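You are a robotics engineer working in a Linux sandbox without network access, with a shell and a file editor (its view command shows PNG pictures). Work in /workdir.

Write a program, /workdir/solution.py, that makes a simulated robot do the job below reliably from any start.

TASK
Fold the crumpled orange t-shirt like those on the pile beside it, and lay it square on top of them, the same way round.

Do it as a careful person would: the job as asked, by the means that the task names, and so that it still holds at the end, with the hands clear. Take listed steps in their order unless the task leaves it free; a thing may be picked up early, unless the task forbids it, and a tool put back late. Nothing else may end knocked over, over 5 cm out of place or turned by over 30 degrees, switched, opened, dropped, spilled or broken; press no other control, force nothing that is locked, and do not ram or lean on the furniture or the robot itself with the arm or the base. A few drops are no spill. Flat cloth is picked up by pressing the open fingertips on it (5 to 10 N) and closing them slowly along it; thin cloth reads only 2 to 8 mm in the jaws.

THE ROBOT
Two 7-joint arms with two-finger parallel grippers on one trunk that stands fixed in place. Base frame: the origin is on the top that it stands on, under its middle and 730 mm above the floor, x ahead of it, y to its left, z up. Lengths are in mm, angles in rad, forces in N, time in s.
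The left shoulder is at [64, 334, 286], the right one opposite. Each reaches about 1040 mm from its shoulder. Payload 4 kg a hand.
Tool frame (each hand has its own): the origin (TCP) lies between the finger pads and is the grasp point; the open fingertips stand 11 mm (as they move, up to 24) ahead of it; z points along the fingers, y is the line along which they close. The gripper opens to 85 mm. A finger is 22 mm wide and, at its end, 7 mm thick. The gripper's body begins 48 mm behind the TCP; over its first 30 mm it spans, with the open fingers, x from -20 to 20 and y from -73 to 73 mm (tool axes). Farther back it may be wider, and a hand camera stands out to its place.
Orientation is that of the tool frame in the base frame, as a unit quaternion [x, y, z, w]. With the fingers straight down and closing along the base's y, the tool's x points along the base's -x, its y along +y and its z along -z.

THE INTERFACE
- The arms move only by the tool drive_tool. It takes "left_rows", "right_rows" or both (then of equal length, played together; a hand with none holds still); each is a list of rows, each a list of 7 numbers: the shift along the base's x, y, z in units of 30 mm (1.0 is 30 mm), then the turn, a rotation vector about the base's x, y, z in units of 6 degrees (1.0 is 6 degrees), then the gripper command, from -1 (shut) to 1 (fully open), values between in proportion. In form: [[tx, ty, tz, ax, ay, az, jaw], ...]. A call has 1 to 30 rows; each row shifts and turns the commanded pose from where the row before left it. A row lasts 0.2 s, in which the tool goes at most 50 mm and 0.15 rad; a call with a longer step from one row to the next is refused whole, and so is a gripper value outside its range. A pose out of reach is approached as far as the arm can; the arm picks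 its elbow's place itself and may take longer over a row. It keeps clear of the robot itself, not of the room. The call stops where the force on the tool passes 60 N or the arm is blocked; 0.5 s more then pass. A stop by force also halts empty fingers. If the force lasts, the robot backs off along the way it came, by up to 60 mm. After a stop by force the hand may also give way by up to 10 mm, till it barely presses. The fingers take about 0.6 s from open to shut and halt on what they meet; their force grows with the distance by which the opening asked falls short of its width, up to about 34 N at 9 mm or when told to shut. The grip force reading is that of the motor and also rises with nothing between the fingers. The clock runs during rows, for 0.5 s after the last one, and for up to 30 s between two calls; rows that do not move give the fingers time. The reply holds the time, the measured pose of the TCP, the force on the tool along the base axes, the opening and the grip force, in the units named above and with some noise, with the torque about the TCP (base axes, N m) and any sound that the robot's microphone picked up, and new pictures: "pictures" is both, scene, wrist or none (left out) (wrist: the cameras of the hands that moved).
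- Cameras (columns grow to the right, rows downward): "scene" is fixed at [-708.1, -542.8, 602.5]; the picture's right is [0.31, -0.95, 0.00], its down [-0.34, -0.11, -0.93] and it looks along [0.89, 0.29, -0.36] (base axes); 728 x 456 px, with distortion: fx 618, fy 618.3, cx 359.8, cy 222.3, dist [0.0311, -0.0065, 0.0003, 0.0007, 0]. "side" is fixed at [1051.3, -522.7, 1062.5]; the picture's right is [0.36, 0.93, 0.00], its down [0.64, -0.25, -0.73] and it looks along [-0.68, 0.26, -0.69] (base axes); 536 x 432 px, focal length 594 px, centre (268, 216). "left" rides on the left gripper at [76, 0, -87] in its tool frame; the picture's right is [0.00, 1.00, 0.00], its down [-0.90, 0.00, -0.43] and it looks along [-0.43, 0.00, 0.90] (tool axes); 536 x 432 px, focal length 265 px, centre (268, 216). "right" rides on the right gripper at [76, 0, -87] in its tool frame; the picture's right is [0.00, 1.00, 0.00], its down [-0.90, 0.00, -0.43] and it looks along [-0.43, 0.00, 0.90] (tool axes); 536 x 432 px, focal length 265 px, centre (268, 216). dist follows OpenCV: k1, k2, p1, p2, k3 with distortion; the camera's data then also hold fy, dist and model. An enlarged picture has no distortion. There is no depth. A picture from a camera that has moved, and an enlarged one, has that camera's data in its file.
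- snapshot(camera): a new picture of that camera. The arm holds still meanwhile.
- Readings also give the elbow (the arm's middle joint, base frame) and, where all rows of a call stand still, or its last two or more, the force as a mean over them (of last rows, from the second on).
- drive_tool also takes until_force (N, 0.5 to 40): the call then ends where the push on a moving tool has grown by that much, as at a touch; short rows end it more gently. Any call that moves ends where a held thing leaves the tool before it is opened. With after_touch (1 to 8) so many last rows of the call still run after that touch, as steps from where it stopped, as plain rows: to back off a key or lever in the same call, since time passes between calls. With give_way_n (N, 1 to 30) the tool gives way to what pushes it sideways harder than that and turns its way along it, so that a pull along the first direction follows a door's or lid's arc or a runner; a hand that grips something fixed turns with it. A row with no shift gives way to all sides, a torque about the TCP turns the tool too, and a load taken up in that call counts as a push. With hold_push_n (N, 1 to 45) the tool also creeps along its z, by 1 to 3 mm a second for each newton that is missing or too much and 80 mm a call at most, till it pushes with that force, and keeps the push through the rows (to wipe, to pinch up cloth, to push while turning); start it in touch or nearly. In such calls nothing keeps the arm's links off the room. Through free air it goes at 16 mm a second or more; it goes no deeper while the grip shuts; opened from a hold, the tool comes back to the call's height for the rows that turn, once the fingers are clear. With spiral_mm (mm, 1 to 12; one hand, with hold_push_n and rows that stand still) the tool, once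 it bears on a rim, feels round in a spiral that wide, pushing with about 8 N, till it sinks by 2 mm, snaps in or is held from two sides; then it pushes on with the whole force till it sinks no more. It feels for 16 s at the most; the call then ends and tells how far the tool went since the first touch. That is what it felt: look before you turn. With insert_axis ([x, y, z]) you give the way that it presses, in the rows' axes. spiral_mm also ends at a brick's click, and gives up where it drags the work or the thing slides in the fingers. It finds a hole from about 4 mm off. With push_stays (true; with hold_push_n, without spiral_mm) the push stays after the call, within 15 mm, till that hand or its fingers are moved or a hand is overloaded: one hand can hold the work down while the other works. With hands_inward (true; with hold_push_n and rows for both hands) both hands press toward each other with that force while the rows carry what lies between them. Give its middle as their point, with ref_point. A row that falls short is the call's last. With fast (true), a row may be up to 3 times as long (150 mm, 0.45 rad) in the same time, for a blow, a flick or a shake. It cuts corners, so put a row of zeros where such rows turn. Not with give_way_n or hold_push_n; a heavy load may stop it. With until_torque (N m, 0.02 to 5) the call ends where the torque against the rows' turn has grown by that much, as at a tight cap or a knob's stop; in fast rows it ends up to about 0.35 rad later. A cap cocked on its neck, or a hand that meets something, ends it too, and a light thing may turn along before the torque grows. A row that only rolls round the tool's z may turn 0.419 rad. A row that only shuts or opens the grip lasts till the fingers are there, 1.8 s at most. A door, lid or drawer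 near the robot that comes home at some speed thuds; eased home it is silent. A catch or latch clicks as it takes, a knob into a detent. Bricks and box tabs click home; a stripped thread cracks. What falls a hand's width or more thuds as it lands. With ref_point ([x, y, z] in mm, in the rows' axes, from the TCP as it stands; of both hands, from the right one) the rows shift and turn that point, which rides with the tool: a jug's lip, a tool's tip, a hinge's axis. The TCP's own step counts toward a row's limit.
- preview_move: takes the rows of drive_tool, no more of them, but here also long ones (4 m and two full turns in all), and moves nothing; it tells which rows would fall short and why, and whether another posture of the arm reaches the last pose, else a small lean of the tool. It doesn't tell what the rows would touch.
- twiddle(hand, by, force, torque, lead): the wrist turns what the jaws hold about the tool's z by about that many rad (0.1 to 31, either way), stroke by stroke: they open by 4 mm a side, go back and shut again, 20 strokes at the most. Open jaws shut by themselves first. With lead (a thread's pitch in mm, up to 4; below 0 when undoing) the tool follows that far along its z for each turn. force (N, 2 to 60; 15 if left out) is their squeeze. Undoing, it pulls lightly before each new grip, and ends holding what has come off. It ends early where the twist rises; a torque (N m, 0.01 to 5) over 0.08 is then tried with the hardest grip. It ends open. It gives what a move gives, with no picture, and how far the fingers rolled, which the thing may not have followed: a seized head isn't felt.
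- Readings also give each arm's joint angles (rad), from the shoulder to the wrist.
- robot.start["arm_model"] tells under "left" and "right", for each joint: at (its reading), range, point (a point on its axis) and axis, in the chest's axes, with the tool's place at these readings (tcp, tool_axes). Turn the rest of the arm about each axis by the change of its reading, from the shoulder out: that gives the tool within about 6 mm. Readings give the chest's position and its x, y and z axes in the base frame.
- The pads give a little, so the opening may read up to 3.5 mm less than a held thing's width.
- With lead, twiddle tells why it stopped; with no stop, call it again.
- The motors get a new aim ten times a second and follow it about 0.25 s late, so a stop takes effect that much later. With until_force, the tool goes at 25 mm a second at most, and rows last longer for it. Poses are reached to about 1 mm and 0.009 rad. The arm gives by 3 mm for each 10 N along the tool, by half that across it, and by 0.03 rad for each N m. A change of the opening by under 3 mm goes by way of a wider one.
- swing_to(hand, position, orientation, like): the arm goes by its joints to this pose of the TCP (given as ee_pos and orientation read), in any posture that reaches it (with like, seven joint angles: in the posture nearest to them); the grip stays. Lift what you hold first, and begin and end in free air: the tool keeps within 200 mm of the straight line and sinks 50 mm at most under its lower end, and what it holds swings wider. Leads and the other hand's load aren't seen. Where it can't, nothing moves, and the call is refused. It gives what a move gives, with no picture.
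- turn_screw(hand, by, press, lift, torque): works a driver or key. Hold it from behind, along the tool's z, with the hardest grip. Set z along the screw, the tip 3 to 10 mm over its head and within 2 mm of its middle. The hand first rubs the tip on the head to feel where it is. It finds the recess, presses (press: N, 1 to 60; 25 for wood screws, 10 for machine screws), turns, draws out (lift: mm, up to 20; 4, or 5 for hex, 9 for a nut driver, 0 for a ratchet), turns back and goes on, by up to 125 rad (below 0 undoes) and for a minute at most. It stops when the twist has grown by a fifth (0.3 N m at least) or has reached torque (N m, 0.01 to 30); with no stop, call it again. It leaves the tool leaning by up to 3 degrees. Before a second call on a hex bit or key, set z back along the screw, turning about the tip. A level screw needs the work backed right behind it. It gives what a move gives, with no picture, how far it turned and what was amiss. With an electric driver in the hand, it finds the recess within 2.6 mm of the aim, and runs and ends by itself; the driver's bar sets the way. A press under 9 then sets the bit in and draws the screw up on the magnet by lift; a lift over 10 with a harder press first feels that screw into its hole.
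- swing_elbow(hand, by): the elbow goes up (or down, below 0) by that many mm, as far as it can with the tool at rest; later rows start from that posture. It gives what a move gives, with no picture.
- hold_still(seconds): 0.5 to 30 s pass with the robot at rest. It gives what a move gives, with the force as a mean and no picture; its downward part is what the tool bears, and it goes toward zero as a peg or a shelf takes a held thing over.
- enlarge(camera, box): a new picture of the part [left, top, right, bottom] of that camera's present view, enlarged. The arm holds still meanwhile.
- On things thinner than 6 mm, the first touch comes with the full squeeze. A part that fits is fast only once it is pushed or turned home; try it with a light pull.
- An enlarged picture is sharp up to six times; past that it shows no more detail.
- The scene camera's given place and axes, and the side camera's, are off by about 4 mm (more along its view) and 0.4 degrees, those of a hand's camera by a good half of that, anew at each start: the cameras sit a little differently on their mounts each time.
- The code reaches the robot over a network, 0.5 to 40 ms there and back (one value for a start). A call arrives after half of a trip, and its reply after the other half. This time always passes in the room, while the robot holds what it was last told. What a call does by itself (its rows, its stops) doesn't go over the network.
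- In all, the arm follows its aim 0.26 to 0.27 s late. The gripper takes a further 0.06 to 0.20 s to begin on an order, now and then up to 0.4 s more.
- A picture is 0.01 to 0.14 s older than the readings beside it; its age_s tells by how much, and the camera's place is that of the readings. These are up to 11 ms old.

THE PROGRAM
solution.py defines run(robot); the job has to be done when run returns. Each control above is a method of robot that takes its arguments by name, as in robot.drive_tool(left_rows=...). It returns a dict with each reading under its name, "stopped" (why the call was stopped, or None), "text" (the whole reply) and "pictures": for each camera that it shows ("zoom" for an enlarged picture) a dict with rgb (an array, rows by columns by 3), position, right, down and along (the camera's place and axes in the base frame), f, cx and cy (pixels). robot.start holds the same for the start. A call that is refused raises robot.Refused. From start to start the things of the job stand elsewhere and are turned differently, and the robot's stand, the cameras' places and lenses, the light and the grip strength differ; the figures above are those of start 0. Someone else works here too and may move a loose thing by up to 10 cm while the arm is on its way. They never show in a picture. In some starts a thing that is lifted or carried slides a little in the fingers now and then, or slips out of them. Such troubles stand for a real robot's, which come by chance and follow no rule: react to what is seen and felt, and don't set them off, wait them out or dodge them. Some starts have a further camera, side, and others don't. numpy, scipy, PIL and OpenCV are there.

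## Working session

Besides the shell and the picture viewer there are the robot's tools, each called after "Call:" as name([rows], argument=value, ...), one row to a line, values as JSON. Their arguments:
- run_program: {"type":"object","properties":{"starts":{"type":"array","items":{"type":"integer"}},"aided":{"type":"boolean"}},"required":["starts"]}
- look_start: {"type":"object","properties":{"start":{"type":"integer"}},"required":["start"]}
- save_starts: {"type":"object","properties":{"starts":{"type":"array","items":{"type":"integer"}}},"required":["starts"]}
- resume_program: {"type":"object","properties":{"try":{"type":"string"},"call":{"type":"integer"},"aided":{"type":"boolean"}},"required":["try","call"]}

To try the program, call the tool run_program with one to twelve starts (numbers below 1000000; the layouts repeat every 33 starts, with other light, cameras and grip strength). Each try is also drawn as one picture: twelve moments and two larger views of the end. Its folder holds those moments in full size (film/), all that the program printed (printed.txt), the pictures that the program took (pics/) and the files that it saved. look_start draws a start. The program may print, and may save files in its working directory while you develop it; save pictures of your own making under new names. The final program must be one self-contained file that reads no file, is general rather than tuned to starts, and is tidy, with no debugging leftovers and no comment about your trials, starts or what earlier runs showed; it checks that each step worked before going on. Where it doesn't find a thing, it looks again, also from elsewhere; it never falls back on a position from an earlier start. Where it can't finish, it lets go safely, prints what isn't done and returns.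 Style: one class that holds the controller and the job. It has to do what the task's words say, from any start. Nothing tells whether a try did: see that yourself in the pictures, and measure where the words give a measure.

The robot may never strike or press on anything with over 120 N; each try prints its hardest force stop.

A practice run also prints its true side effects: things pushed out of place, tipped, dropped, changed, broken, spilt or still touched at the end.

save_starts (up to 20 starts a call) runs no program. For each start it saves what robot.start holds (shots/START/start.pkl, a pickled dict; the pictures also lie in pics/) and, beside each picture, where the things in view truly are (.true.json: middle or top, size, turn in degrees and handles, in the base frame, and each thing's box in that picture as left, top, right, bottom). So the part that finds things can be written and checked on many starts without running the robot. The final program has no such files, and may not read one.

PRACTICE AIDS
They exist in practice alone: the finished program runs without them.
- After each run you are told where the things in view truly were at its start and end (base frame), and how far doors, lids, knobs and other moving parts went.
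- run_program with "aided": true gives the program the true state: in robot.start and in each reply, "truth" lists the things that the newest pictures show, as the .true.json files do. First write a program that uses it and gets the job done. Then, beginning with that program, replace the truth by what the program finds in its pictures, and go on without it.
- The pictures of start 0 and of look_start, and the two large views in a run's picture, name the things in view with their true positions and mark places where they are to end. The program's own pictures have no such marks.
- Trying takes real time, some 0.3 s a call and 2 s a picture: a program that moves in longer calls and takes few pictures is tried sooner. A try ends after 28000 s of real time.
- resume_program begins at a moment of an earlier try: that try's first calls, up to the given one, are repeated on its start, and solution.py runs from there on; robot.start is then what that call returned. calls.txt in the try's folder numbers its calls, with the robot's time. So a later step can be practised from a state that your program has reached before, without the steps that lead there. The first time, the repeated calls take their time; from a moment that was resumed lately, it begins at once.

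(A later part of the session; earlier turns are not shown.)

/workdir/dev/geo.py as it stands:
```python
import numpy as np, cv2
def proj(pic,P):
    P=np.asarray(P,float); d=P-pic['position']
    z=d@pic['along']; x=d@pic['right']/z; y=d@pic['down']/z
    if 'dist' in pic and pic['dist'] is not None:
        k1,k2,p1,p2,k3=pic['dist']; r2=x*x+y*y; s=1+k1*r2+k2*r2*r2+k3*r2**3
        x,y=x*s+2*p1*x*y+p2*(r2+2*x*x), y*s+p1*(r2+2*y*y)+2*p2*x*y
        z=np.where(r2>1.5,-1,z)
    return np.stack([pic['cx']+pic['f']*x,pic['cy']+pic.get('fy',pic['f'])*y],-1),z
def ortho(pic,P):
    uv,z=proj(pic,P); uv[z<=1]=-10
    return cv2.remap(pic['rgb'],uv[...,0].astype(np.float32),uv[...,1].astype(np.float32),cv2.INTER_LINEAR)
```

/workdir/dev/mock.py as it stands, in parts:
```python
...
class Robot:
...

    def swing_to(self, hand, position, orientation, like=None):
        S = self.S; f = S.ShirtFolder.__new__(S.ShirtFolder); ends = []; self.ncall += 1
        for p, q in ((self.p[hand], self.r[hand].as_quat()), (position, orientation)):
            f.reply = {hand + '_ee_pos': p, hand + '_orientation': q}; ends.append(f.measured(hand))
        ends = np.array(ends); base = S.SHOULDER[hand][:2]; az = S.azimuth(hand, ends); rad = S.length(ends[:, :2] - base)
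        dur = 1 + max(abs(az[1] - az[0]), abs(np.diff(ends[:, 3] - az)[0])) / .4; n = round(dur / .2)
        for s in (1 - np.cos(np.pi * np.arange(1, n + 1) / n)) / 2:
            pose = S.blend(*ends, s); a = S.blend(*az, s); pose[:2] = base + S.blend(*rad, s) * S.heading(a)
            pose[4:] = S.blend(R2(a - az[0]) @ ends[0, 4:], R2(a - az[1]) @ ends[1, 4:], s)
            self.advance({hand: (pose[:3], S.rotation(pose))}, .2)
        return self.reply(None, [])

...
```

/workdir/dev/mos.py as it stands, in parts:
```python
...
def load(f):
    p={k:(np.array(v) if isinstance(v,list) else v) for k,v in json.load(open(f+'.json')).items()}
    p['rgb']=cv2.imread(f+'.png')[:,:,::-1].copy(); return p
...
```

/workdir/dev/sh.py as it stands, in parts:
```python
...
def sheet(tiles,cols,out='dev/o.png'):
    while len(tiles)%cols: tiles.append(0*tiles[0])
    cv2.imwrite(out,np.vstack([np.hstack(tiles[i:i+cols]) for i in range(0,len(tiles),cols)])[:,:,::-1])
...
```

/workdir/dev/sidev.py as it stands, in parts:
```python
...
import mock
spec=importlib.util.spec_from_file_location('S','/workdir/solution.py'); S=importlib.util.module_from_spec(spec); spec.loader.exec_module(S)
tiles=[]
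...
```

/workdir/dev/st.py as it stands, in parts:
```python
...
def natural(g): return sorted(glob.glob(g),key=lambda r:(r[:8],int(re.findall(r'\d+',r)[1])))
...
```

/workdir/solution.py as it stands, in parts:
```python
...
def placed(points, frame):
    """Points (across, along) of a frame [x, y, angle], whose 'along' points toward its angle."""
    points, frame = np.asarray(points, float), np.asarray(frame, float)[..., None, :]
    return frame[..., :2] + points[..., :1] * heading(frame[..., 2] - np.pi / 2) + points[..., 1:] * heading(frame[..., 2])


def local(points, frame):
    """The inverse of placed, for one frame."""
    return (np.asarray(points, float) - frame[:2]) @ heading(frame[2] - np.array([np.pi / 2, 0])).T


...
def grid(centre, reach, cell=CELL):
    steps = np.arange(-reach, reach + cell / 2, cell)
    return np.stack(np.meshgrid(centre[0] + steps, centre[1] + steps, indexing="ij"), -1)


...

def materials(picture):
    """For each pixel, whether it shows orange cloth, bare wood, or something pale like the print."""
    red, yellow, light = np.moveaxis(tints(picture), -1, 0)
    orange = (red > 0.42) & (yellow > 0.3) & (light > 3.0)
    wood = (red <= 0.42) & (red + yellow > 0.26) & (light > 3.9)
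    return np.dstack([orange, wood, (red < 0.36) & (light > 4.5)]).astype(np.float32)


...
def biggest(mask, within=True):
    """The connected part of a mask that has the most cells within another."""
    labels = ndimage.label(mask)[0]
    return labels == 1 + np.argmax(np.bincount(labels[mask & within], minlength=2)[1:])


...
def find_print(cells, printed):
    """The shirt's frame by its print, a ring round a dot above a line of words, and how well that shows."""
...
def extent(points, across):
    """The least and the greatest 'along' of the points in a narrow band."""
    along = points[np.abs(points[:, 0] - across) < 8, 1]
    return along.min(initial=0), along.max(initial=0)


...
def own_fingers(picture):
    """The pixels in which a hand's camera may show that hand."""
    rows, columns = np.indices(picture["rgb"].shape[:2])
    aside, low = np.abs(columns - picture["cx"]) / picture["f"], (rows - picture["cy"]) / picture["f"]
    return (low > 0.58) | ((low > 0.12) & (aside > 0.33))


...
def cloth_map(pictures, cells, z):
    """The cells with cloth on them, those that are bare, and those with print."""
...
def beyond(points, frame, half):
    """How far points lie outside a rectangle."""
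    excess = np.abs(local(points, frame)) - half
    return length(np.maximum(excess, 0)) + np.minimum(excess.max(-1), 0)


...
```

View /workdir/dev/o.png

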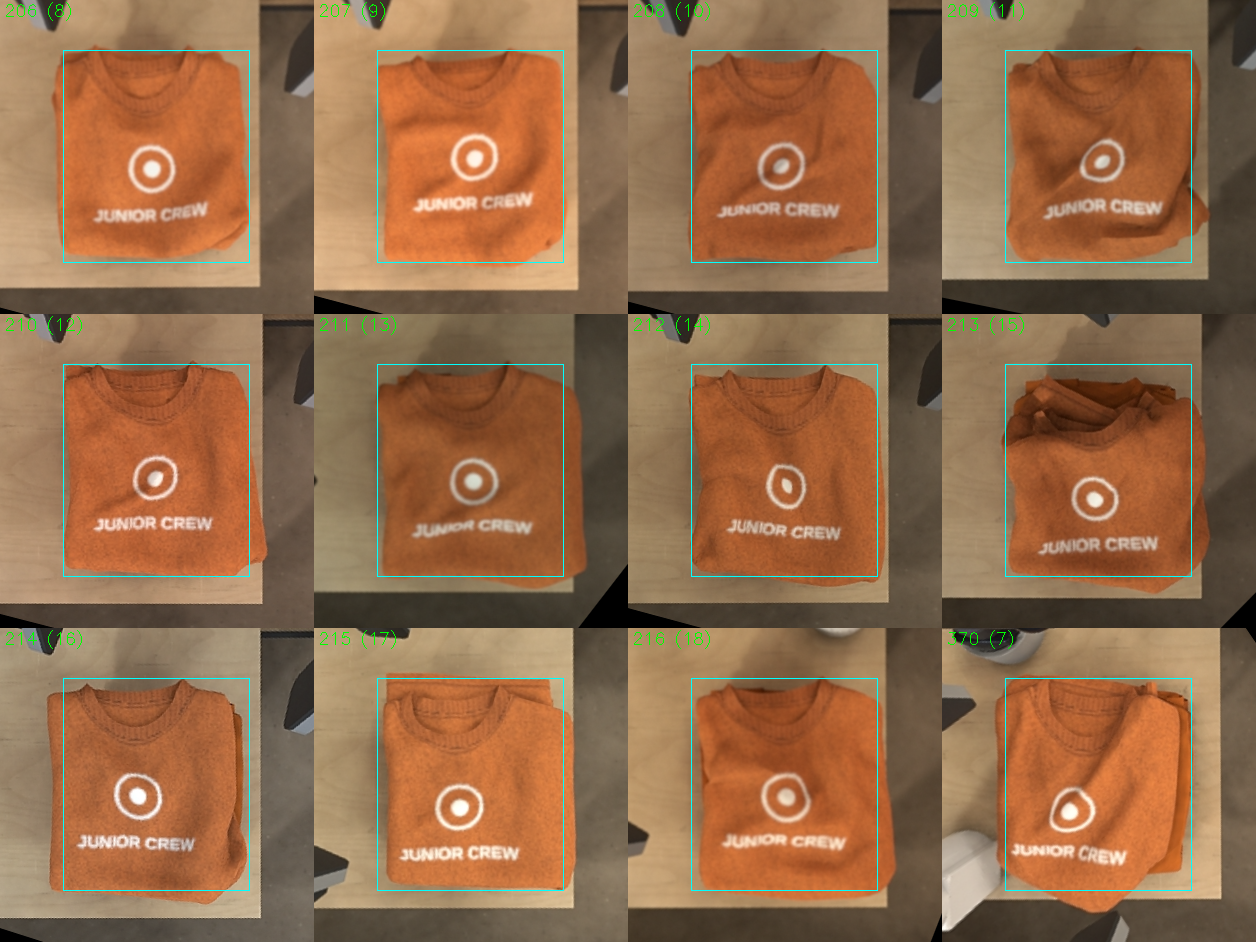

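```bash
cd /workdir && grep -v TRUTH runs/027_start304/log.txt | sed -n '/^plans/p;/STAGE halve/,$p' | cut -c1-250 | head -110
```

```text
plans 2.7 {('left', 'right'): (np.float64(78482.38648408598), array([267.  ,  80.  ,  -2.64])), ('right', 'left'): (np.float64(78339.45810748807), array([302.  , 123.  ,  -0.62]))} {'right': (np.float64(79398.17033404198), array([295.  ,  41.  ,  -1.
STAGE halve [array([ 266.56, -198.94,   -2.15])]
    option ['left', 'right'] [[118.3, -169.6, 1.0], [352.2, -323.5, 1.0]] -> [[159.8, 178.1, 0.5], [291.7, -63.2, 0.5]] 78 77 24.0 [45, 70]
    option ['left', 'right'] [[118.3, -169.6, -2.2], [352.2, -323.5, 1.0]] -> [[159.8, 178.1, -2.6], [291.7, -63.2, 0.5]] 76 74 10.0 [0, 16]
    option ['right', 'left'] [[120.3, -166.5, 1.0], [353.0, -322.3, -2.2]] -> [[260.1, -16.2, 2.5], [420.3, 207.4, -0.6]] 55 55 14.0 [0, 39]
#28 [351 t=90.7 cpu 0.3] drive_tool n=10 {'pictures': 'wrist', 'fast': True}
     l [ 118. -170.   90.] [0.99 0.01 0.  ] err [-0.3 -0.1 -0.5] 0.3 F[0.3, -0.6, -0.1] w85.1 g0.0 q[ 1.89  0.78  0.73  1.62 -0.6   0.97 -1.95] E128
     r [ 352. -324.   91.] [0.99 0.   0.  ] err [-0.1 -0.9 -0.3] 0.2 F[0.1, -0.3, 0.1] w85.2 g0.1 q[-0.48  0.44 -0.64  2.29  0.51  0.55  0.43] E90
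#29 [352 t=92.4 cpu 0.0] swing_elbow n=0 {}
     l [ 118. -170.   90.] [0.99 0.   0.  ] err [-0.1  0.  -0.6] 0.3 F[-0.1, -0.5, 0.8] w85.1 g0.1 q[ 1.63  0.7   0.28  1.61 -0.23  0.86 -2.25] E43
     r [ 352. -324.   91.] [0.99 0.   0.  ] err [ 0.2 -1.  -0.3] 0.2 F[-0.8, -0.4, -0.2] w85.2 g0.0 q[-0.48  0.44 -0.64  2.29  0.51  0.55  0.43] E90
     ! left hand out of reach, approached as far as the arm can: row 1
SHOT hover halve 29
#30 [377 t=95.5 cpu 0.0] drive_tool n=13 {}
     l [ 120. -173.   26.] [ 0.99 -0.   -0.01] err [ 2.2 -3.4  6.2] 0.5 F[2.0, -0.5, 9.6] w5.1 g5.5 q[ 1.6   0.81  0.25  1.65 -0.28  0.71 -2.2 ] E39
     r [ 351. -322.   26.] [0.99 0.   0.01] err [-1.   1.6  6.1] 0.3 F[-5.4, 4.4, 21.2] w4.8 g7.0 q[-0.26  0.6  -0.36  2.35  0.74  0.29  0.23] E70
#31 [393 t=96.9 cpu 0.0] drive_tool n=4 {}
     l [ 120. -171.   76.] [ 0.99 -0.   -0.  ] err [ 1.7 -1.3  0.5] 0.3 F[2.8, -2.8, -0.3] w5.0 g4.3 q[ 1.62  0.72  0.28  1.62 -0.25  0.83 -2.23] E41
     r [ 352. -324.   72.] [ 0.99 -0.    0.  ] err [-0.  -0.1 -3.8] 0.2 F[-2.7, 1.5, -0.8] w4.5 g5.8 q[-0.42  0.49 -0.57  2.31  0.58  0.48  0.38] E88
  drape ['left', 'right'] [[159.8, 178.1, 0.5], [291.7, -63.2, 0.5]] least margin 24.0 at (np.int64(45), np.int64(70)) lean 0.32
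#32 [428 t=99.9 cpu 0.0] drive_tool n=12 {'pictures': 'wrist', 'fast': True}
     l [ 30. 106. 454.] [0.5  0.01 0.03] err [ 1.7 -0.3  1.5] 0.3 F[1.2, -2.0, 0.3] w5.0 g3.4 q[ 1.87 -0.18  0.13  1.55  0.03  1.8  -2.24] E20
     r [ 160. -134.  454.] [ 0.5   0.01 -0.03] err [-0.1  1.3  1.7] 0.4 F[-1.6, 2.7, 0.2] w4.5 g5.8 q[-0.64 -0.54 -0.8   1.54 -0.38  1.97  0.26] E252
#33 [449 t=102.0 cpu 0.0] swing_elbow n=0 {}
     l [ 30. 106. 454.] [0.5  0.01 0.03] err [ 2.  -0.5  1.6] 0.2 F[1.6, -2.1, -0.1] w5.0 g3.4 q[ 1.87 -0.18  0.13  1.55  0.02  1.8  -2.24] E16
     r [ 160. -134.  454.] [ 0.5   0.   -0.03] err [-0.2  1.4  1.8] 0.2 F[-0.9, 2.7, -0.5] w4.5 g6.0 q[ 0.05 -0.27 -0.7   1.54 -0.15  1.83 -0.26] E102
     ! right hand out of reach, approached as far as the arm can: row 1
SHOT hang halve 33
  pile band 0.054 0.94 [0. 0.]
#34 [494 t=106.3 cpu 0.0] drive_tool n=18 {}
     l [329. 268. 189.] [ 0.5 -0.  -0. ] err [ 0.8 -1.8 -2.1] 0.2 F[1.3, -1.3, 0.4] w4.4 g4.2 q[ 2.13 -0.3   1.72  2.22  0.38  0.91 -1.14] E112
     r [460.  31. 190.] [0.5  0.05 0.03] err [ 0.1  2.  -0.9] 0.4 F[-1.0, 1.2, -0.3] w4.5 g5.6 q[ 0.37  0.7  -0.67  1.39  0.47  1.15 -0.59] E108
#35 [534 t=109.4 cpu 0.0] drive_tool n=12 {}
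     l [177. 184.  95.] [ 0.49 -0.15  0.19] err [16.8  5.5 61.6] 4.5 F[1.4, -3.4, -1.1] w4.8 g3.8 q[ 3.06 -0.93  1.64  2.43  0.89  1.14 -2.59] E309
     r [300. -58.  93.] [0.5  0.06 0.03] err [ 8.8  5.1 60.3] 0.6 F[-2.0, 2.7, -0.6] w4.5 g6.2 q[ 0.4   0.52 -0.62  2.13  0.59  0.6  -0.93] E98
     ! left hand out of reach, approached as far as the arm can: row 8 (row 8: joint 1 at its end (1 is at the shoulder); short by 7.0 mm and 0.017 rad)
TROUBLE an arm fell short of its aim
SHOT trouble 35
#36 snapshot {'camera': 'scene'}
#37 snapshot {'camera': 'side'}
#38 [552 t=110.4 cpu 0.0] hold_still n=0 {}
     l [177. 184.  95.] [ 0.49 -0.15  0.19] err [16.8  5.5 61.6] 4.5 F[1.4, -3.4, -0.2] w4.8 g4.3 q[ 3.07 -0.93  1.64  2.43  0.89  1.14 -2.59] E307
     r [300. -58.  93.] [0.5  0.06 0.03] err [ 8.8  5.2 60.4] 0.6 F[-1.6, 3.1, -0.4] w4.5 g6.4 q[ 0.4   0.52 -0.62  2.13  0.59  0.6  -0.93] E98
#39 [594 t=114.9 cpu 0.0] drive_tool n=13 {'fast': True}
     l [495. 444. 524.] [0.25 0.29 0.08] err [-1.1  2.9  3.7] 0.2 F[-0.6, -0.4, -0.6] w39.6 g0.1 q[ 2.06 -0.61  1.23  1.05  0.92  1.94 -0.59] E206
     r [301. -59.  93.] [0.5  0.05 0.03] err [ 0.5 -0.6 -0.2] 0.3 F[0.0, 0.7, 0.5] w3.9 g5.4 q[ 0.4   0.52 -0.62  2.13  0.59  0.6  -0.93] E97
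#40 [607 t=118.4 cpu 0.0] drive_tool n=13 {'fast': True}
     l [495. 444. 524.] [0.25 0.29 0.08] err [-0.9  2.7  3.6] 0.2 F[0.2, -0.9, -0.2] w39.6 g0.1 q[ 2.06 -0.61  1.23  1.05  0.92  1.94 -0.59] E205
     r [ 498. -442.  517.] [-0.26  0.29 -0.08] err [ 1.6 -0.6 -3.2] 0.3 F[-0.5, -0.8, -0.3] w39.9 g0.2 q[-0.59  0.19 -0.46  1.04  0.11  1.64 -0.08] E31
#41 [614 t=125.0 cpu 0.0] swing_to n=0 {}
     l [496. 441. 520.] [0.25 0.29 0.07] err [0.2 0.1 0.1] 0.3 F[0.2, -0.1, -0.2] w39.6 g0.0 q[-0.21  0.16  0.06  1.04 -0.02  1.64  0.02] E5
     r [ 498. -442.  516.] [-0.26  0.29 -0.08] err [ 1.6 -0.8 -3.5] 0.4 F[0.6, 0.0, 0.7] w39.9 g0.1 q[-0.58  0.19 -0.46  1.04  0.12  1.64 -0.08] E28
#42 [618 t=127.9 cpu 0.0] drive_tool n=8 {'pictures': 'wrist', 'fast': True}
     l [496. 441. 520.] [0.25 0.29 0.08] err [ 0.4 -0.3  0.1] 0.3 F[-0.5, -0.7, 0.1] w39.6 g0.1 q[-0.2   0.16  0.06  1.04 -0.01  1.65  0.01] E6
     r [238.  14. 376.] [1.1  0.12 0.22] err [ 5.1  2.  -9.2] 0.7 F[-0.7, 0.3, -0.3] w85.3 g0.0 q[ 0.13  0.04 -0.99  1.65  0.04  1.23 -0.03] E15
#43 [621 t=132.0 cpu 0.0] swing_to n=0 {}
     l [496. 441. 520.] [0.25 0.29 0.08] err [ 0.5 -0.2  0.1] 0.3 F[-0.3, -0.6, -0.1] w39.6 g0.1 q[-0.2   0.16  0.06  1.04 -0.01  1.65  0.01] E6
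     r [233.  12. 385.] [1.1  0.11 0.23] err [-0.2  0.2  0.4] 0.2 F[0.7, -0.2, -0.1] w85.3 g0.1 q[ 0.33  0.   -0.76  1.64 -0.    1.25  0.01] E5
SHOT after halve 43
#44 snapshot {'camera': 'scene'}
#45 snapshot {'camera': 'side'}
  > find_print (array([284.62,  71.2 ,  -2.53]), np.float32(0.46894097))
  extents [[-118.0, 90.0], [-125.0, 120.0], [-129.0, 116.0], [-135.0, 109.0], [-136.0, 99.0]] widths [[-180.0, 208.0], [-204.0, 198.0], [-172.0, 167.0], [-150.0, 153.0]] abcdn [[-126.0, 119.0], [121.0, 79.0], [153.0, -72.0], [-128.0, -50.0], [-14.0, 
  > find_print (array([284.62,  71.2 ,  -2.53]), np.float32(0.46894097))
STAGE lay_on_pile [array([284.62,  71.2 ,  -2.53]), 0.0]
    option ['left', 'right'] [[323.3, 227.4, -2.5], [162.5, 115.3, 3.8]] -> [[-248.3, 315.4, -1.6], [-249.8, 124.4, 4.7]] 6216 1197 -22.0 [38, 26]
    option ['left', 'right'] [[324.7, 228.3, -2.5], [161.1, 114.3, 0.6]] -> [[-248.3, 315.4, -1.6], [-249.8, 124.4, 1.6]] 10339 907 -27.0 [42, 27]
    option ['right', 'left'] [[323.3, 227.3, 0.6], [160.2, 113.7, -2.5]] -> [[-248.3, 315.4, 1.6], [-249.8, 124.4, -1.6]] 24387 3548 -45.0 [41, 7]
    option ['right', 'left'] [[281.9, -59.9, 0.6], [438.2, 49.0, -2.5]] -> [[-47.8, 122.9, 1.6], [-46.4, 304.0, -1.6]] 279 234 3.0 [21, 19]
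    option ['left', 'right'] [[324.7, 228.3, -2.5], [161.1, 114.3, 0.6]] -> [[-248.3, 315.4, -1.6], [-249.8, 124.4, 1.6]] 809 552 -20.0 [41, 27]
    option ['left', 'right'] [[323.3, 227.4, -2.5], [162.5, 115.3, 3.8]] -> [[-248.3, 315.4, -1.6], [-249.8, 124.4, 4.7]] 881 854 -19.0 [36, 26]
#46 [643 t=144.8 cpu 9.6] drive_tool n=13 {'pictures': 'wrist', 'fast': True}
     l [438.  49.  92.] [-2.53 -0.18 -0.13] err [-0.7 -0.3  0. ] 0.0 F[0.3, 0.3, 0.0] w84.7 g0.0 q[ 0.15  0.78 -0.6   1.62  0.25  0.93  1.76] E112
     r [282. -58.  91.] [0.61 0.18 0.13] err [ 0.5  1.8 -1.4] 0.4 F[0.6, 0.7, 0.5] w85.3 g0.1 q[ 0.7   0.4  -0.3   2.32  0.69  0.3  -1.  ] E45
#47 [645 t=146.2 cpu 0.0] swing_elbow n=0 {}
     l [437.  48.  92.] [-2.53 -0.18 -0.13] err [-0.9 -0.7  0. ] 0.1 F[-0.2, -0.3, -0.5] w84.7 g0.0 q[ 0.3   0.72 -0.33  1.63  0.02  0.9   1.96] E64
     r [283. -58.  91.] [0.61 0.18 0.13] err [ 0.8  1.4 -1.5] 0.3 F[-0.7, 0.2, 0.6] w85.3 g0.0 q[ 0.7   0.39 -0.3   2.32  0.7   0.3  -1.01] E43
     ! left hand out of reach, approached as far as the arm can: row 1
#48 [678 t=149.3 cpu 0.0] drive_tool n=13 {}
     l [439.  50.  28.] [-2.53 -0.17 -0.13] err [0.7 0.6 6.5] 0.5 F[-0.6, 1.0, 12.3] w8.3 g9.9 q[ 0.31  0.83 -0.32  1.67  0.05  0.75  1.95] E68
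     r [282. -56.  28.] [0.61 0.18 0.14] err [-0.3  3.7  6.8] 0.6 F[-2.4, 1.4, 18.5] w7.3 g6.2 q[ 1.08  0.58  0.18  2.39  0.88 -0.05 -1.21] E25
#49 [700 t=150.8 cpu 0.0] drive_tool n=4 {}
     l [439.  49.  77.] [-2.53 -0.17 -0.13] err [ 0.7 -0.4 -0.3] 0.4 F[-0.3, 0.1, -0.5] w7.5 g8.3 q[ 0.3   0.74 -0.33  1.64  0.02  0.86  1.96] E64
     r [282. -58.  78.] [0.61 0.18 0.13] err [0.1 2.  0.3] 0.2 F[-0.5, -0.1, -0.2] w6.3 g4.6 q[ 0.76  0.43 -0.24  2.34  0.77  0.25 -1.09] E40
  drape ['right', 'left'] [[-47.8, 122.9, 1.6], [-46.4, 304.0, -1.6]] least margin 3.0 at (np.int64(21), np.int64(19)) lean 0.97
#50 [752 t=154.7 cpu 0.0] drive_tool n=11 {'fast': True}
     l [169. 167. 456.] [-2.07 -0.24 -0.23] err [ 260.8 -137.2  -12.7] 36.5 F[0.9, -0.4, -0.1] w7.5 g7.3 q[-0.2  -0.28 -0.42  1.63 -0.41  1.93  1.76] E69
     r [ 81.   4. 455.] [ 1.06 -0.1   0.3 ] err [ 174.2 -118.8  -13.5] 35.9 F[0.3, -1.0, -0.8] w6.3 g4.7 q[ 0.34 -0.21 -0.75  1.55 -0.36  1.52 -0.05] E76
#51 [807 t=158.9 cpu 0.0] drive_tool n=11 {'pictures': 'wrist', 'fast': True}
     l [-92. 304. 470.] [-1.58  0.05  0.06] err [-0.7  0.   1.2] 0.2 F[0.5, -0.5, -1.0] w7.0 g7.3 q[ 1.5  -0.48 -0.57  1.57 -0.26  2.05 -0.55] E214
     r [-94. 122. 469.] [ 1.56 -0.52  0.44] err [-1.3 -1.   0.4] 0.3 F[0.3, 0.1, -0.2] w6.3 g4.6 q[ 0.66  0.09 -1.    1.51 -0.44  1.11  0.02] E31
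#52 [834 t=161.2 cpu 0.0] swing_elbow n=0 {}
     l [-92. 304. 469.] [-1.58  0.05  0.06] err [-0.2 -0.7  1.1] 0.2 F[1.1, 0.4, -1.0] w7.0 g7.2 q[ 2.28 -0.33 -0.31  1.58 -0.13  1.95 -1.04] E77
     r [-94. 122. 468.] [ 1.56 -0.52  0.44] err [-1.3 -0.9  0. ] 0.4 F[0.3, 0.9, -0.7] w6.3 g5.0 q[ 0.66  0.09 -1.    1.51 -0.44  1.11  0.02] E31
     ! left hand out of reach, approached as far as the arm can: row 1
SHOT hang lay_on_pile 52
  > fit_outline (array([-152.26,  193.8 ,   -1.53]), np.float64(0.40077478168217534))
  pile fit [ -4.12 -13.01   0.05]
  pile band 0.028 0.89 [0. 0.]
#53 [873 t=164.0 cpu 0.0] drive_tool n=11 {}
     l [-286.  305.  258.] [-1.58  0.39  0.25] err [-1.5 -0.7  1. ] 0.2 F[0.3, -1.7, 0.7] w7.0 g7.1 q[ 2.56  0.53 -0.58  1.52  0.04  1.58 -1.57] E83
     r [-285.  126.  257.] [ 1.57 -0.93 -0.09] err [ 0.5  1.  -0.4] 0.4 F[1.0, 1.6, 0.2] w6.3 g4.6 q[ 1.22  0.84 -1.    1.59 -0.32  0.74 -0.14] E182
#54 [933 t=166.8 cpu 0.0] drive_tool n=11 {}
     l [-106.  304.  110.] [-1.57  0.32  0.07] err [ 0.1 -0.9  1.7] 0.3 F[-0.4, -1.5, 0.5] w7.0 g7.2 q[ 2.51  0.38 -0.57  2.36  0.22  0.8  -1.68] E75
     r [-110.  124.  108.] [ 1.56 -0.72  0.02] err [-2.4  0.9 -0.5] 0.2 F[0.3, 0.6, -0.1] w6.3 g4.3 q[ 0.97  0.92 -0.84  1.82 -0.15  0.59  0.12] E180
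#55 [1006 t=169.6 cpu 0.0] drive_tool n=9 {}
     l [-79. 294. 146.] [-1.58  0.55  0.15] err [-1.5 -1.4  0.6] 0.1 F[0.8, -0.4, 0.0] w24.3 g0.1 q[ 2.45  0.44 -0.54  2.23  0.15  1.11 -1.55] E80
     r [-11. 121. 144.] [ 1.56 -0.64  0.02] err [ 1.  -0.6  1.9] 0.2 F[0.0, 0.4, -0.2] w24.1 g0.0 q[ 0.81  0.81 -0.83  1.75 -0.11  0.83  0.17] E160
#56 [1021 t=173.5 cpu 0.0] drive_tool n=12 {'pictures': 'wrist', 'fast': True}
     l [-191.  171.  331.] [-2.57 -0.08 -0.06] err [-1.3  1.4  0.9] 0.2 F[0.4, -0.8, 0.2] w85.1 g0.0 q[ 2.07 -0.1  -0.45  1.87 -0.05  1.26  0.06] E15
```

View /workdir/runs/030_start370/film.png

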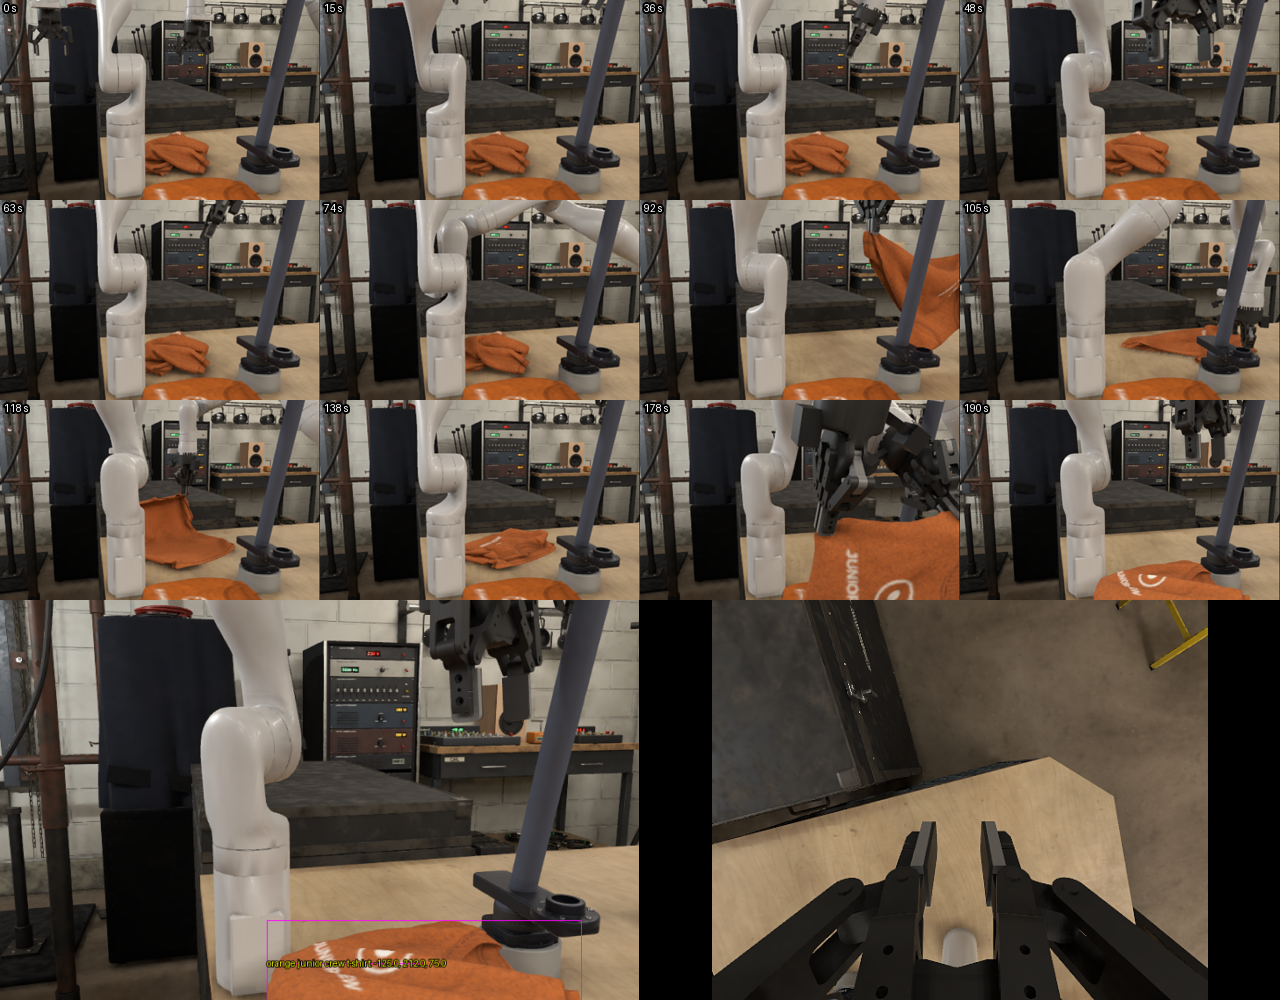

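```bash
cd /workdir && ls runs/030_start213/pics | grep png | tr '\n' ' '; python3 - <<'PY'
import sys,glob; sys.path.insert(0,'dev')
import cv2,numpy as np
from st import sheet
tiles=[]
for run in ('030_start213','022_start168'):
    fs=sorted(f for f in glob.glob(f'runs/{run}/pics/*.png') if 'left' in f[-10:] or 'right' in f[-10:])[-12:]
    for f in fs:
        a=cv2.resize(cv2.imread(f)[...,::-1],(322,259)).copy(); cv2.putText(a,run[-3:]+' '+f.split('/')[-1][:-4],(4,16),0,.55,(0,255,0),1); tiles.append(a)
sheet(tiles,6)
PY
```

```text
000_left.png 000_right.png 000_scene.png 000_side.png 005_left.png 005_right.png 006_left.png 006_right.png 008_left.png 008_right.png 010_left.png 010_right.png 011_left.png 011_right.png 012_left.png 012_right.png 019_left.png 019_right.png 021_left.png 021_right.png 025_left.png 025_right.png 028_left.png 028_right.png 032_left.png 032_right.png 036_left.png 036_right.png 042_left.png 042_right.png 045_left.png 045_right.png 050_left.png 050_right.png 057_left.png 057_right.png 
```

View /workdir/dev/o.png

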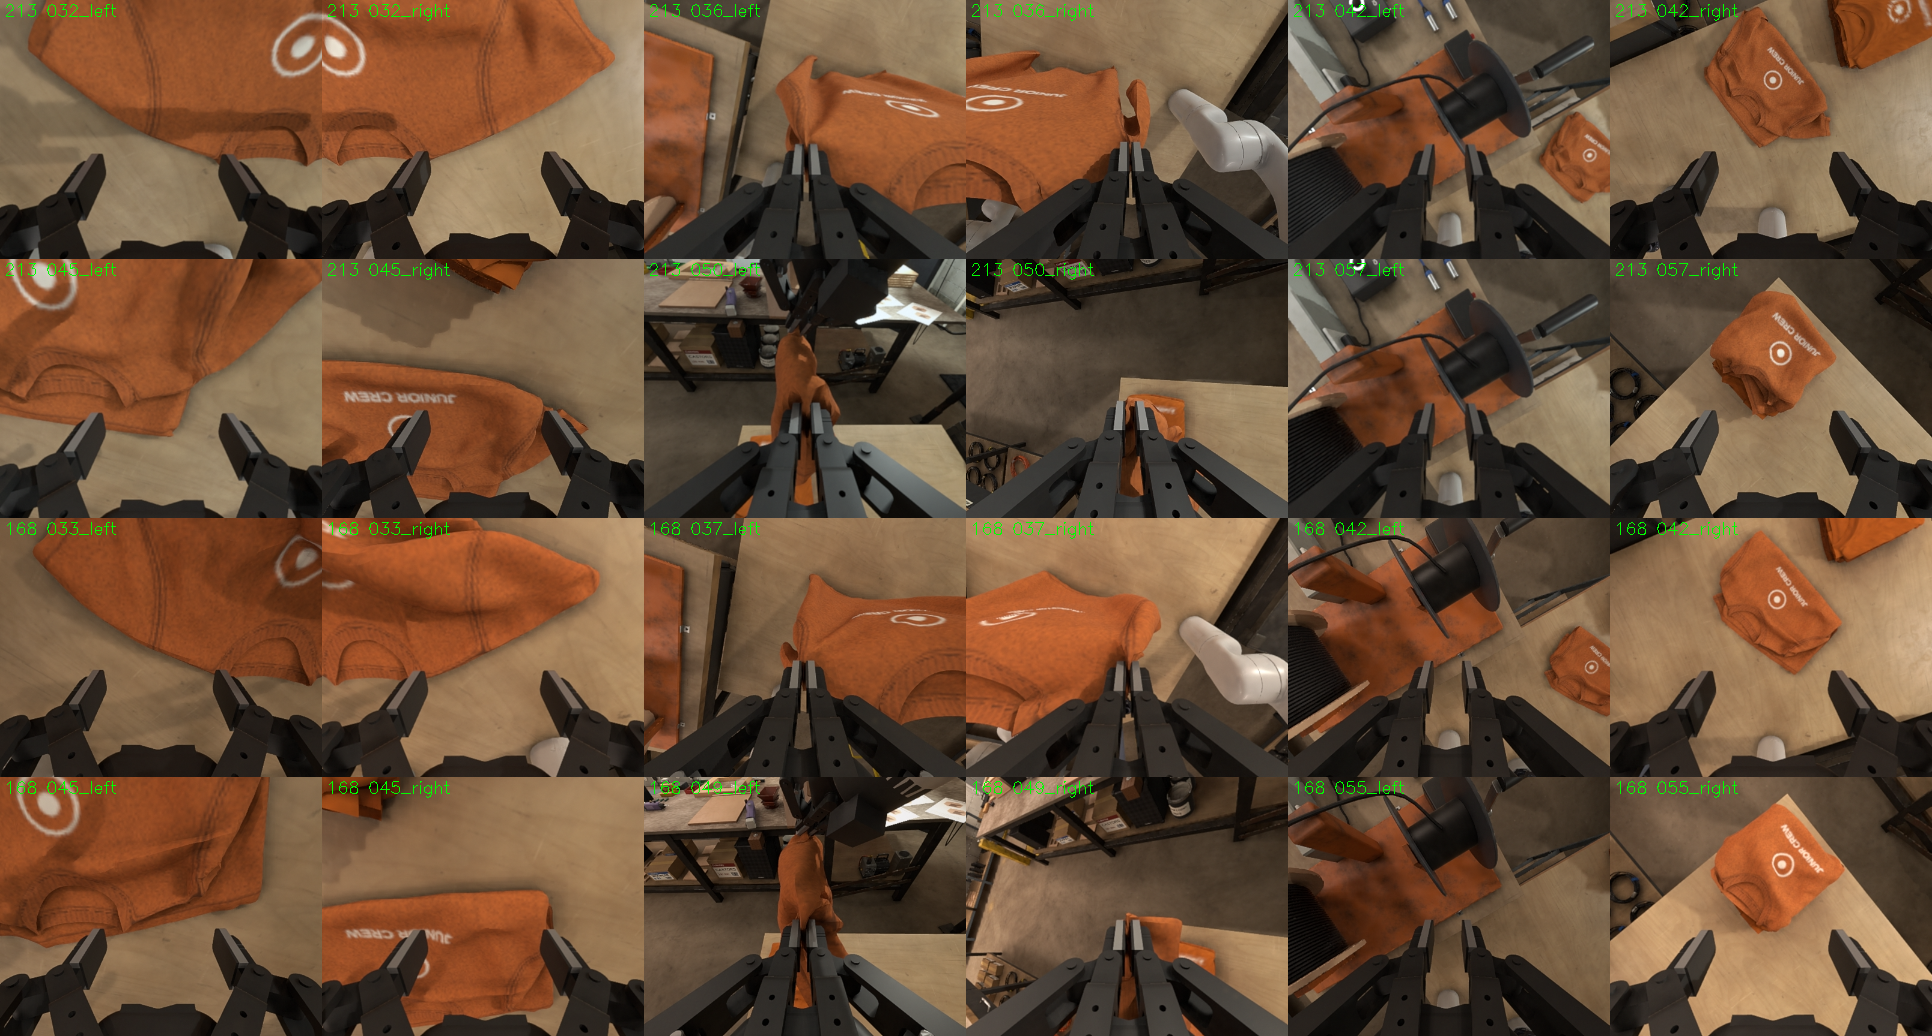

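```bash
cd /workdir && cat > dev/hv.py <<'PY'
"""hv.py RUNGLOB: the halved shirt in its print's frame."""
import sys,glob,re; sys.path.insert(0,'dev')
import numpy as np,cv2,importlib.util
from st import natural,sheet
from mos import load,ortho
spec=importlib.util.spec_from_file_location('S','/workdir/solution.py'); S=importlib.util.module_from_spec(spec); spec.loader.exec_module(S)
import mock
tiles=[]; sc=1.7
for run in [r for g in sys.argv[1].split(',') for r in natural('runs/'+g)]:
    n=int(re.findall(r'\d+',run)[1]); r=mock.Robot(n%33,S,None)
    fs=sorted(f for f in glob.glob(run+'/pics/*.png') if 'left' in f[-10:] or 'right' in f[-10:])[-8:-6]
    best=None
    for f in fs:
        p=load(f[:-4]); p['materials']=S.materials(p)*~S.own_fingers(p)[...,None]
        e=np.array(p['position']); a=np.array(p['along']); c=(e-a*e[2]/a[2])[:2]
        cells=S.grid(c,420); cloth,bare,printed=S.cloth_map([p],cells,6.)
        off=S.beyond(cells,np.array([*r.pile,r.pile_yaw]),S.PACKET)>40
        fr,m=S.find_print(cells,printed&off)
        if best is None or m>best[0]: best=m,fr,p,cells,S.biggest(cloth&off)
    m,fr,p,cells,cloth=best; q=S.local(cells[cloth],fr)
    print(run[4:],n%33,round(float(m),2),fr.round(2),[np.round(S.extent(q,x)).astype(int).tolist() for x in (-130,-60,0,60,130)])
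    B,A=np.meshgrid(np.arange(190,-190,-sc),np.arange(-270,270,sc),indexing='ij'); W=S.placed(np.stack([A,B],-1),fr)
    a=np.ascontiguousarray(ortho(p,np.dstack([W,0*A+6])).astype(np.uint8))
    cv2.rectangle(a,(int((270-107)/sc),int((190-112)/sc)),(int((270+107)/sc),int((190+134)/sc)),(0,255,255),1)
    cv2.putText(a,'%s (%d)'%(run[14:],n%33),(4,16),0,.55,(0,255,0),1); tiles.append(a)
sheet(tiles,5 if len(tiles)>12 else 4)
PY
python3 dev/hv.py '022_*,030_*'
```

```text
/022_start160 28 0.48 [377.7  -69.23   2.87] [[-134, 100], [-133, 104], [-131, 107], [-131, 107], [-130, 106]]
/022_start161 29 0.45 [408.12 -35.73   2.32] [[-132, 105], [-132, 109], [-126, 111], [-124, 113], [-122, 108]]
/022_start162 30 0.34 [312.91 -17.35   2.77] [[-138, 93], [-139, 103], [-138, 108], [-137, 110], [-130, 10]]
/022_start163 31 0.61 [380.59 -54.05   2.88] [[-138, 94], [-137, 101], [-140, 97], [-139, 99], [-135, 85]]
/022_start164 32 0.58 [368.41 -42.2    2.82] [[-120, 131], [-121, 131], [-122, 132], [-124, 130], [-120, 81]]
/022_start165 0 0.5 [ 282.   -196.92    2.28] [[-140, 78], [-144, 98], [-146, 86], [-148, 89], [-143, 0]]
/022_start166 1 0.35 [311.13 154.71  -1.03] [[-129, 102], [-131, 106], [-134, 107], [-134, 105], [-138, 97]]
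/022_start167 2 0.62 [317.63 -39.01   2.77] [[-126, 111], [-130, 112], [-131, 112], [-133, 109], [-132, 65]]
/022_start168 3 0.51 [ 501.16 -125.9     2.67] [[-136, 102], [-132, 121], [-127, 134], [-119, 140], [-109, 83]]
/022_start169 4 0.3 [375.32 -64.19   2.95] [[-138, 89], [-141, 100], [-141, 94], [-139, 95], [-136, 85]]
/022_start170 5 0.44 [377.63 -62.26   2.93] [[-141, 91], [-138, 100], [-140, 99], [-139, 98], [-136, 92]]
/022_start171 6 0.43 [312.5  -37.91   2.7 ] [[-138, 93], [-138, 98], [-137, 103], [-132, 105], [-132, 62]]
/030_start206 8 0.62 [365.22 -49.78   2.88] [[-124, 113], [-126, 116], [-128, 120], [-126, 118], [-122, 114]]
/030_start207 9 0.4 [375.6  -59.61   2.88] [[-145, 77], [-147, 97], [-146, 89], [-142, 96], [-140, 88]]
/030_start208 10 0.4 [384.37 -62.81   2.91] [[-139, 90], [-137, 104], [-136, 103], [-133, 104], [-131, 99]]
/030_start209 11 0.41 [415.34 -55.25   3.11] [[-137, 89], [-142, 96], [-145, 88], [-145, 97], [-146, 80]]
/030_start210 12 0.39 [382.1  -53.67   2.91] [[-132, 105], [-133, 105], [-135, 107], [-135, 106], [-132, 94]]
/030_start211 13 0.53 [ 503.41 -126.04    2.71] [[-136, 93], [-140, 106], [-141, 92], [-141, 100], [-141, 80]]
/030_start212 14 0.34 [358.81 -38.36   2.8 ] [[-142, 86], [-139, 92], [-138, 94], [-137, 93], [-136, 61]]
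/030_start213 15 0.53 [ 469.79 -124.54    2.79] [[-104, 131], [-114, 147], [-120, 138], [-126, 128], [-129, 115]]
/030_start214 16 0.36 [379.54 -63.35   2.92] [[-142, 83], [-141, 105], [-140, 92], [-138, 100], [-137, 88]]
/030_start215 17 0.51 [ 341.83 -251.68    2.23] [[-114, 131], [-116, 136], [-116, 136], [-115, 136], [0, 0]]
/030_start216 18 0.42 [309.56 -23.66   2.78] [[-143, 79], [-145, 97], [-146, 86], [-147, 95], [-148, 25]]
/030_start370 7 0.42 [286.2   79.35  -2.5 ] [[-113, 107], [-126, 129], [-133, 121], [-139, 110], [-139, 95]]
```

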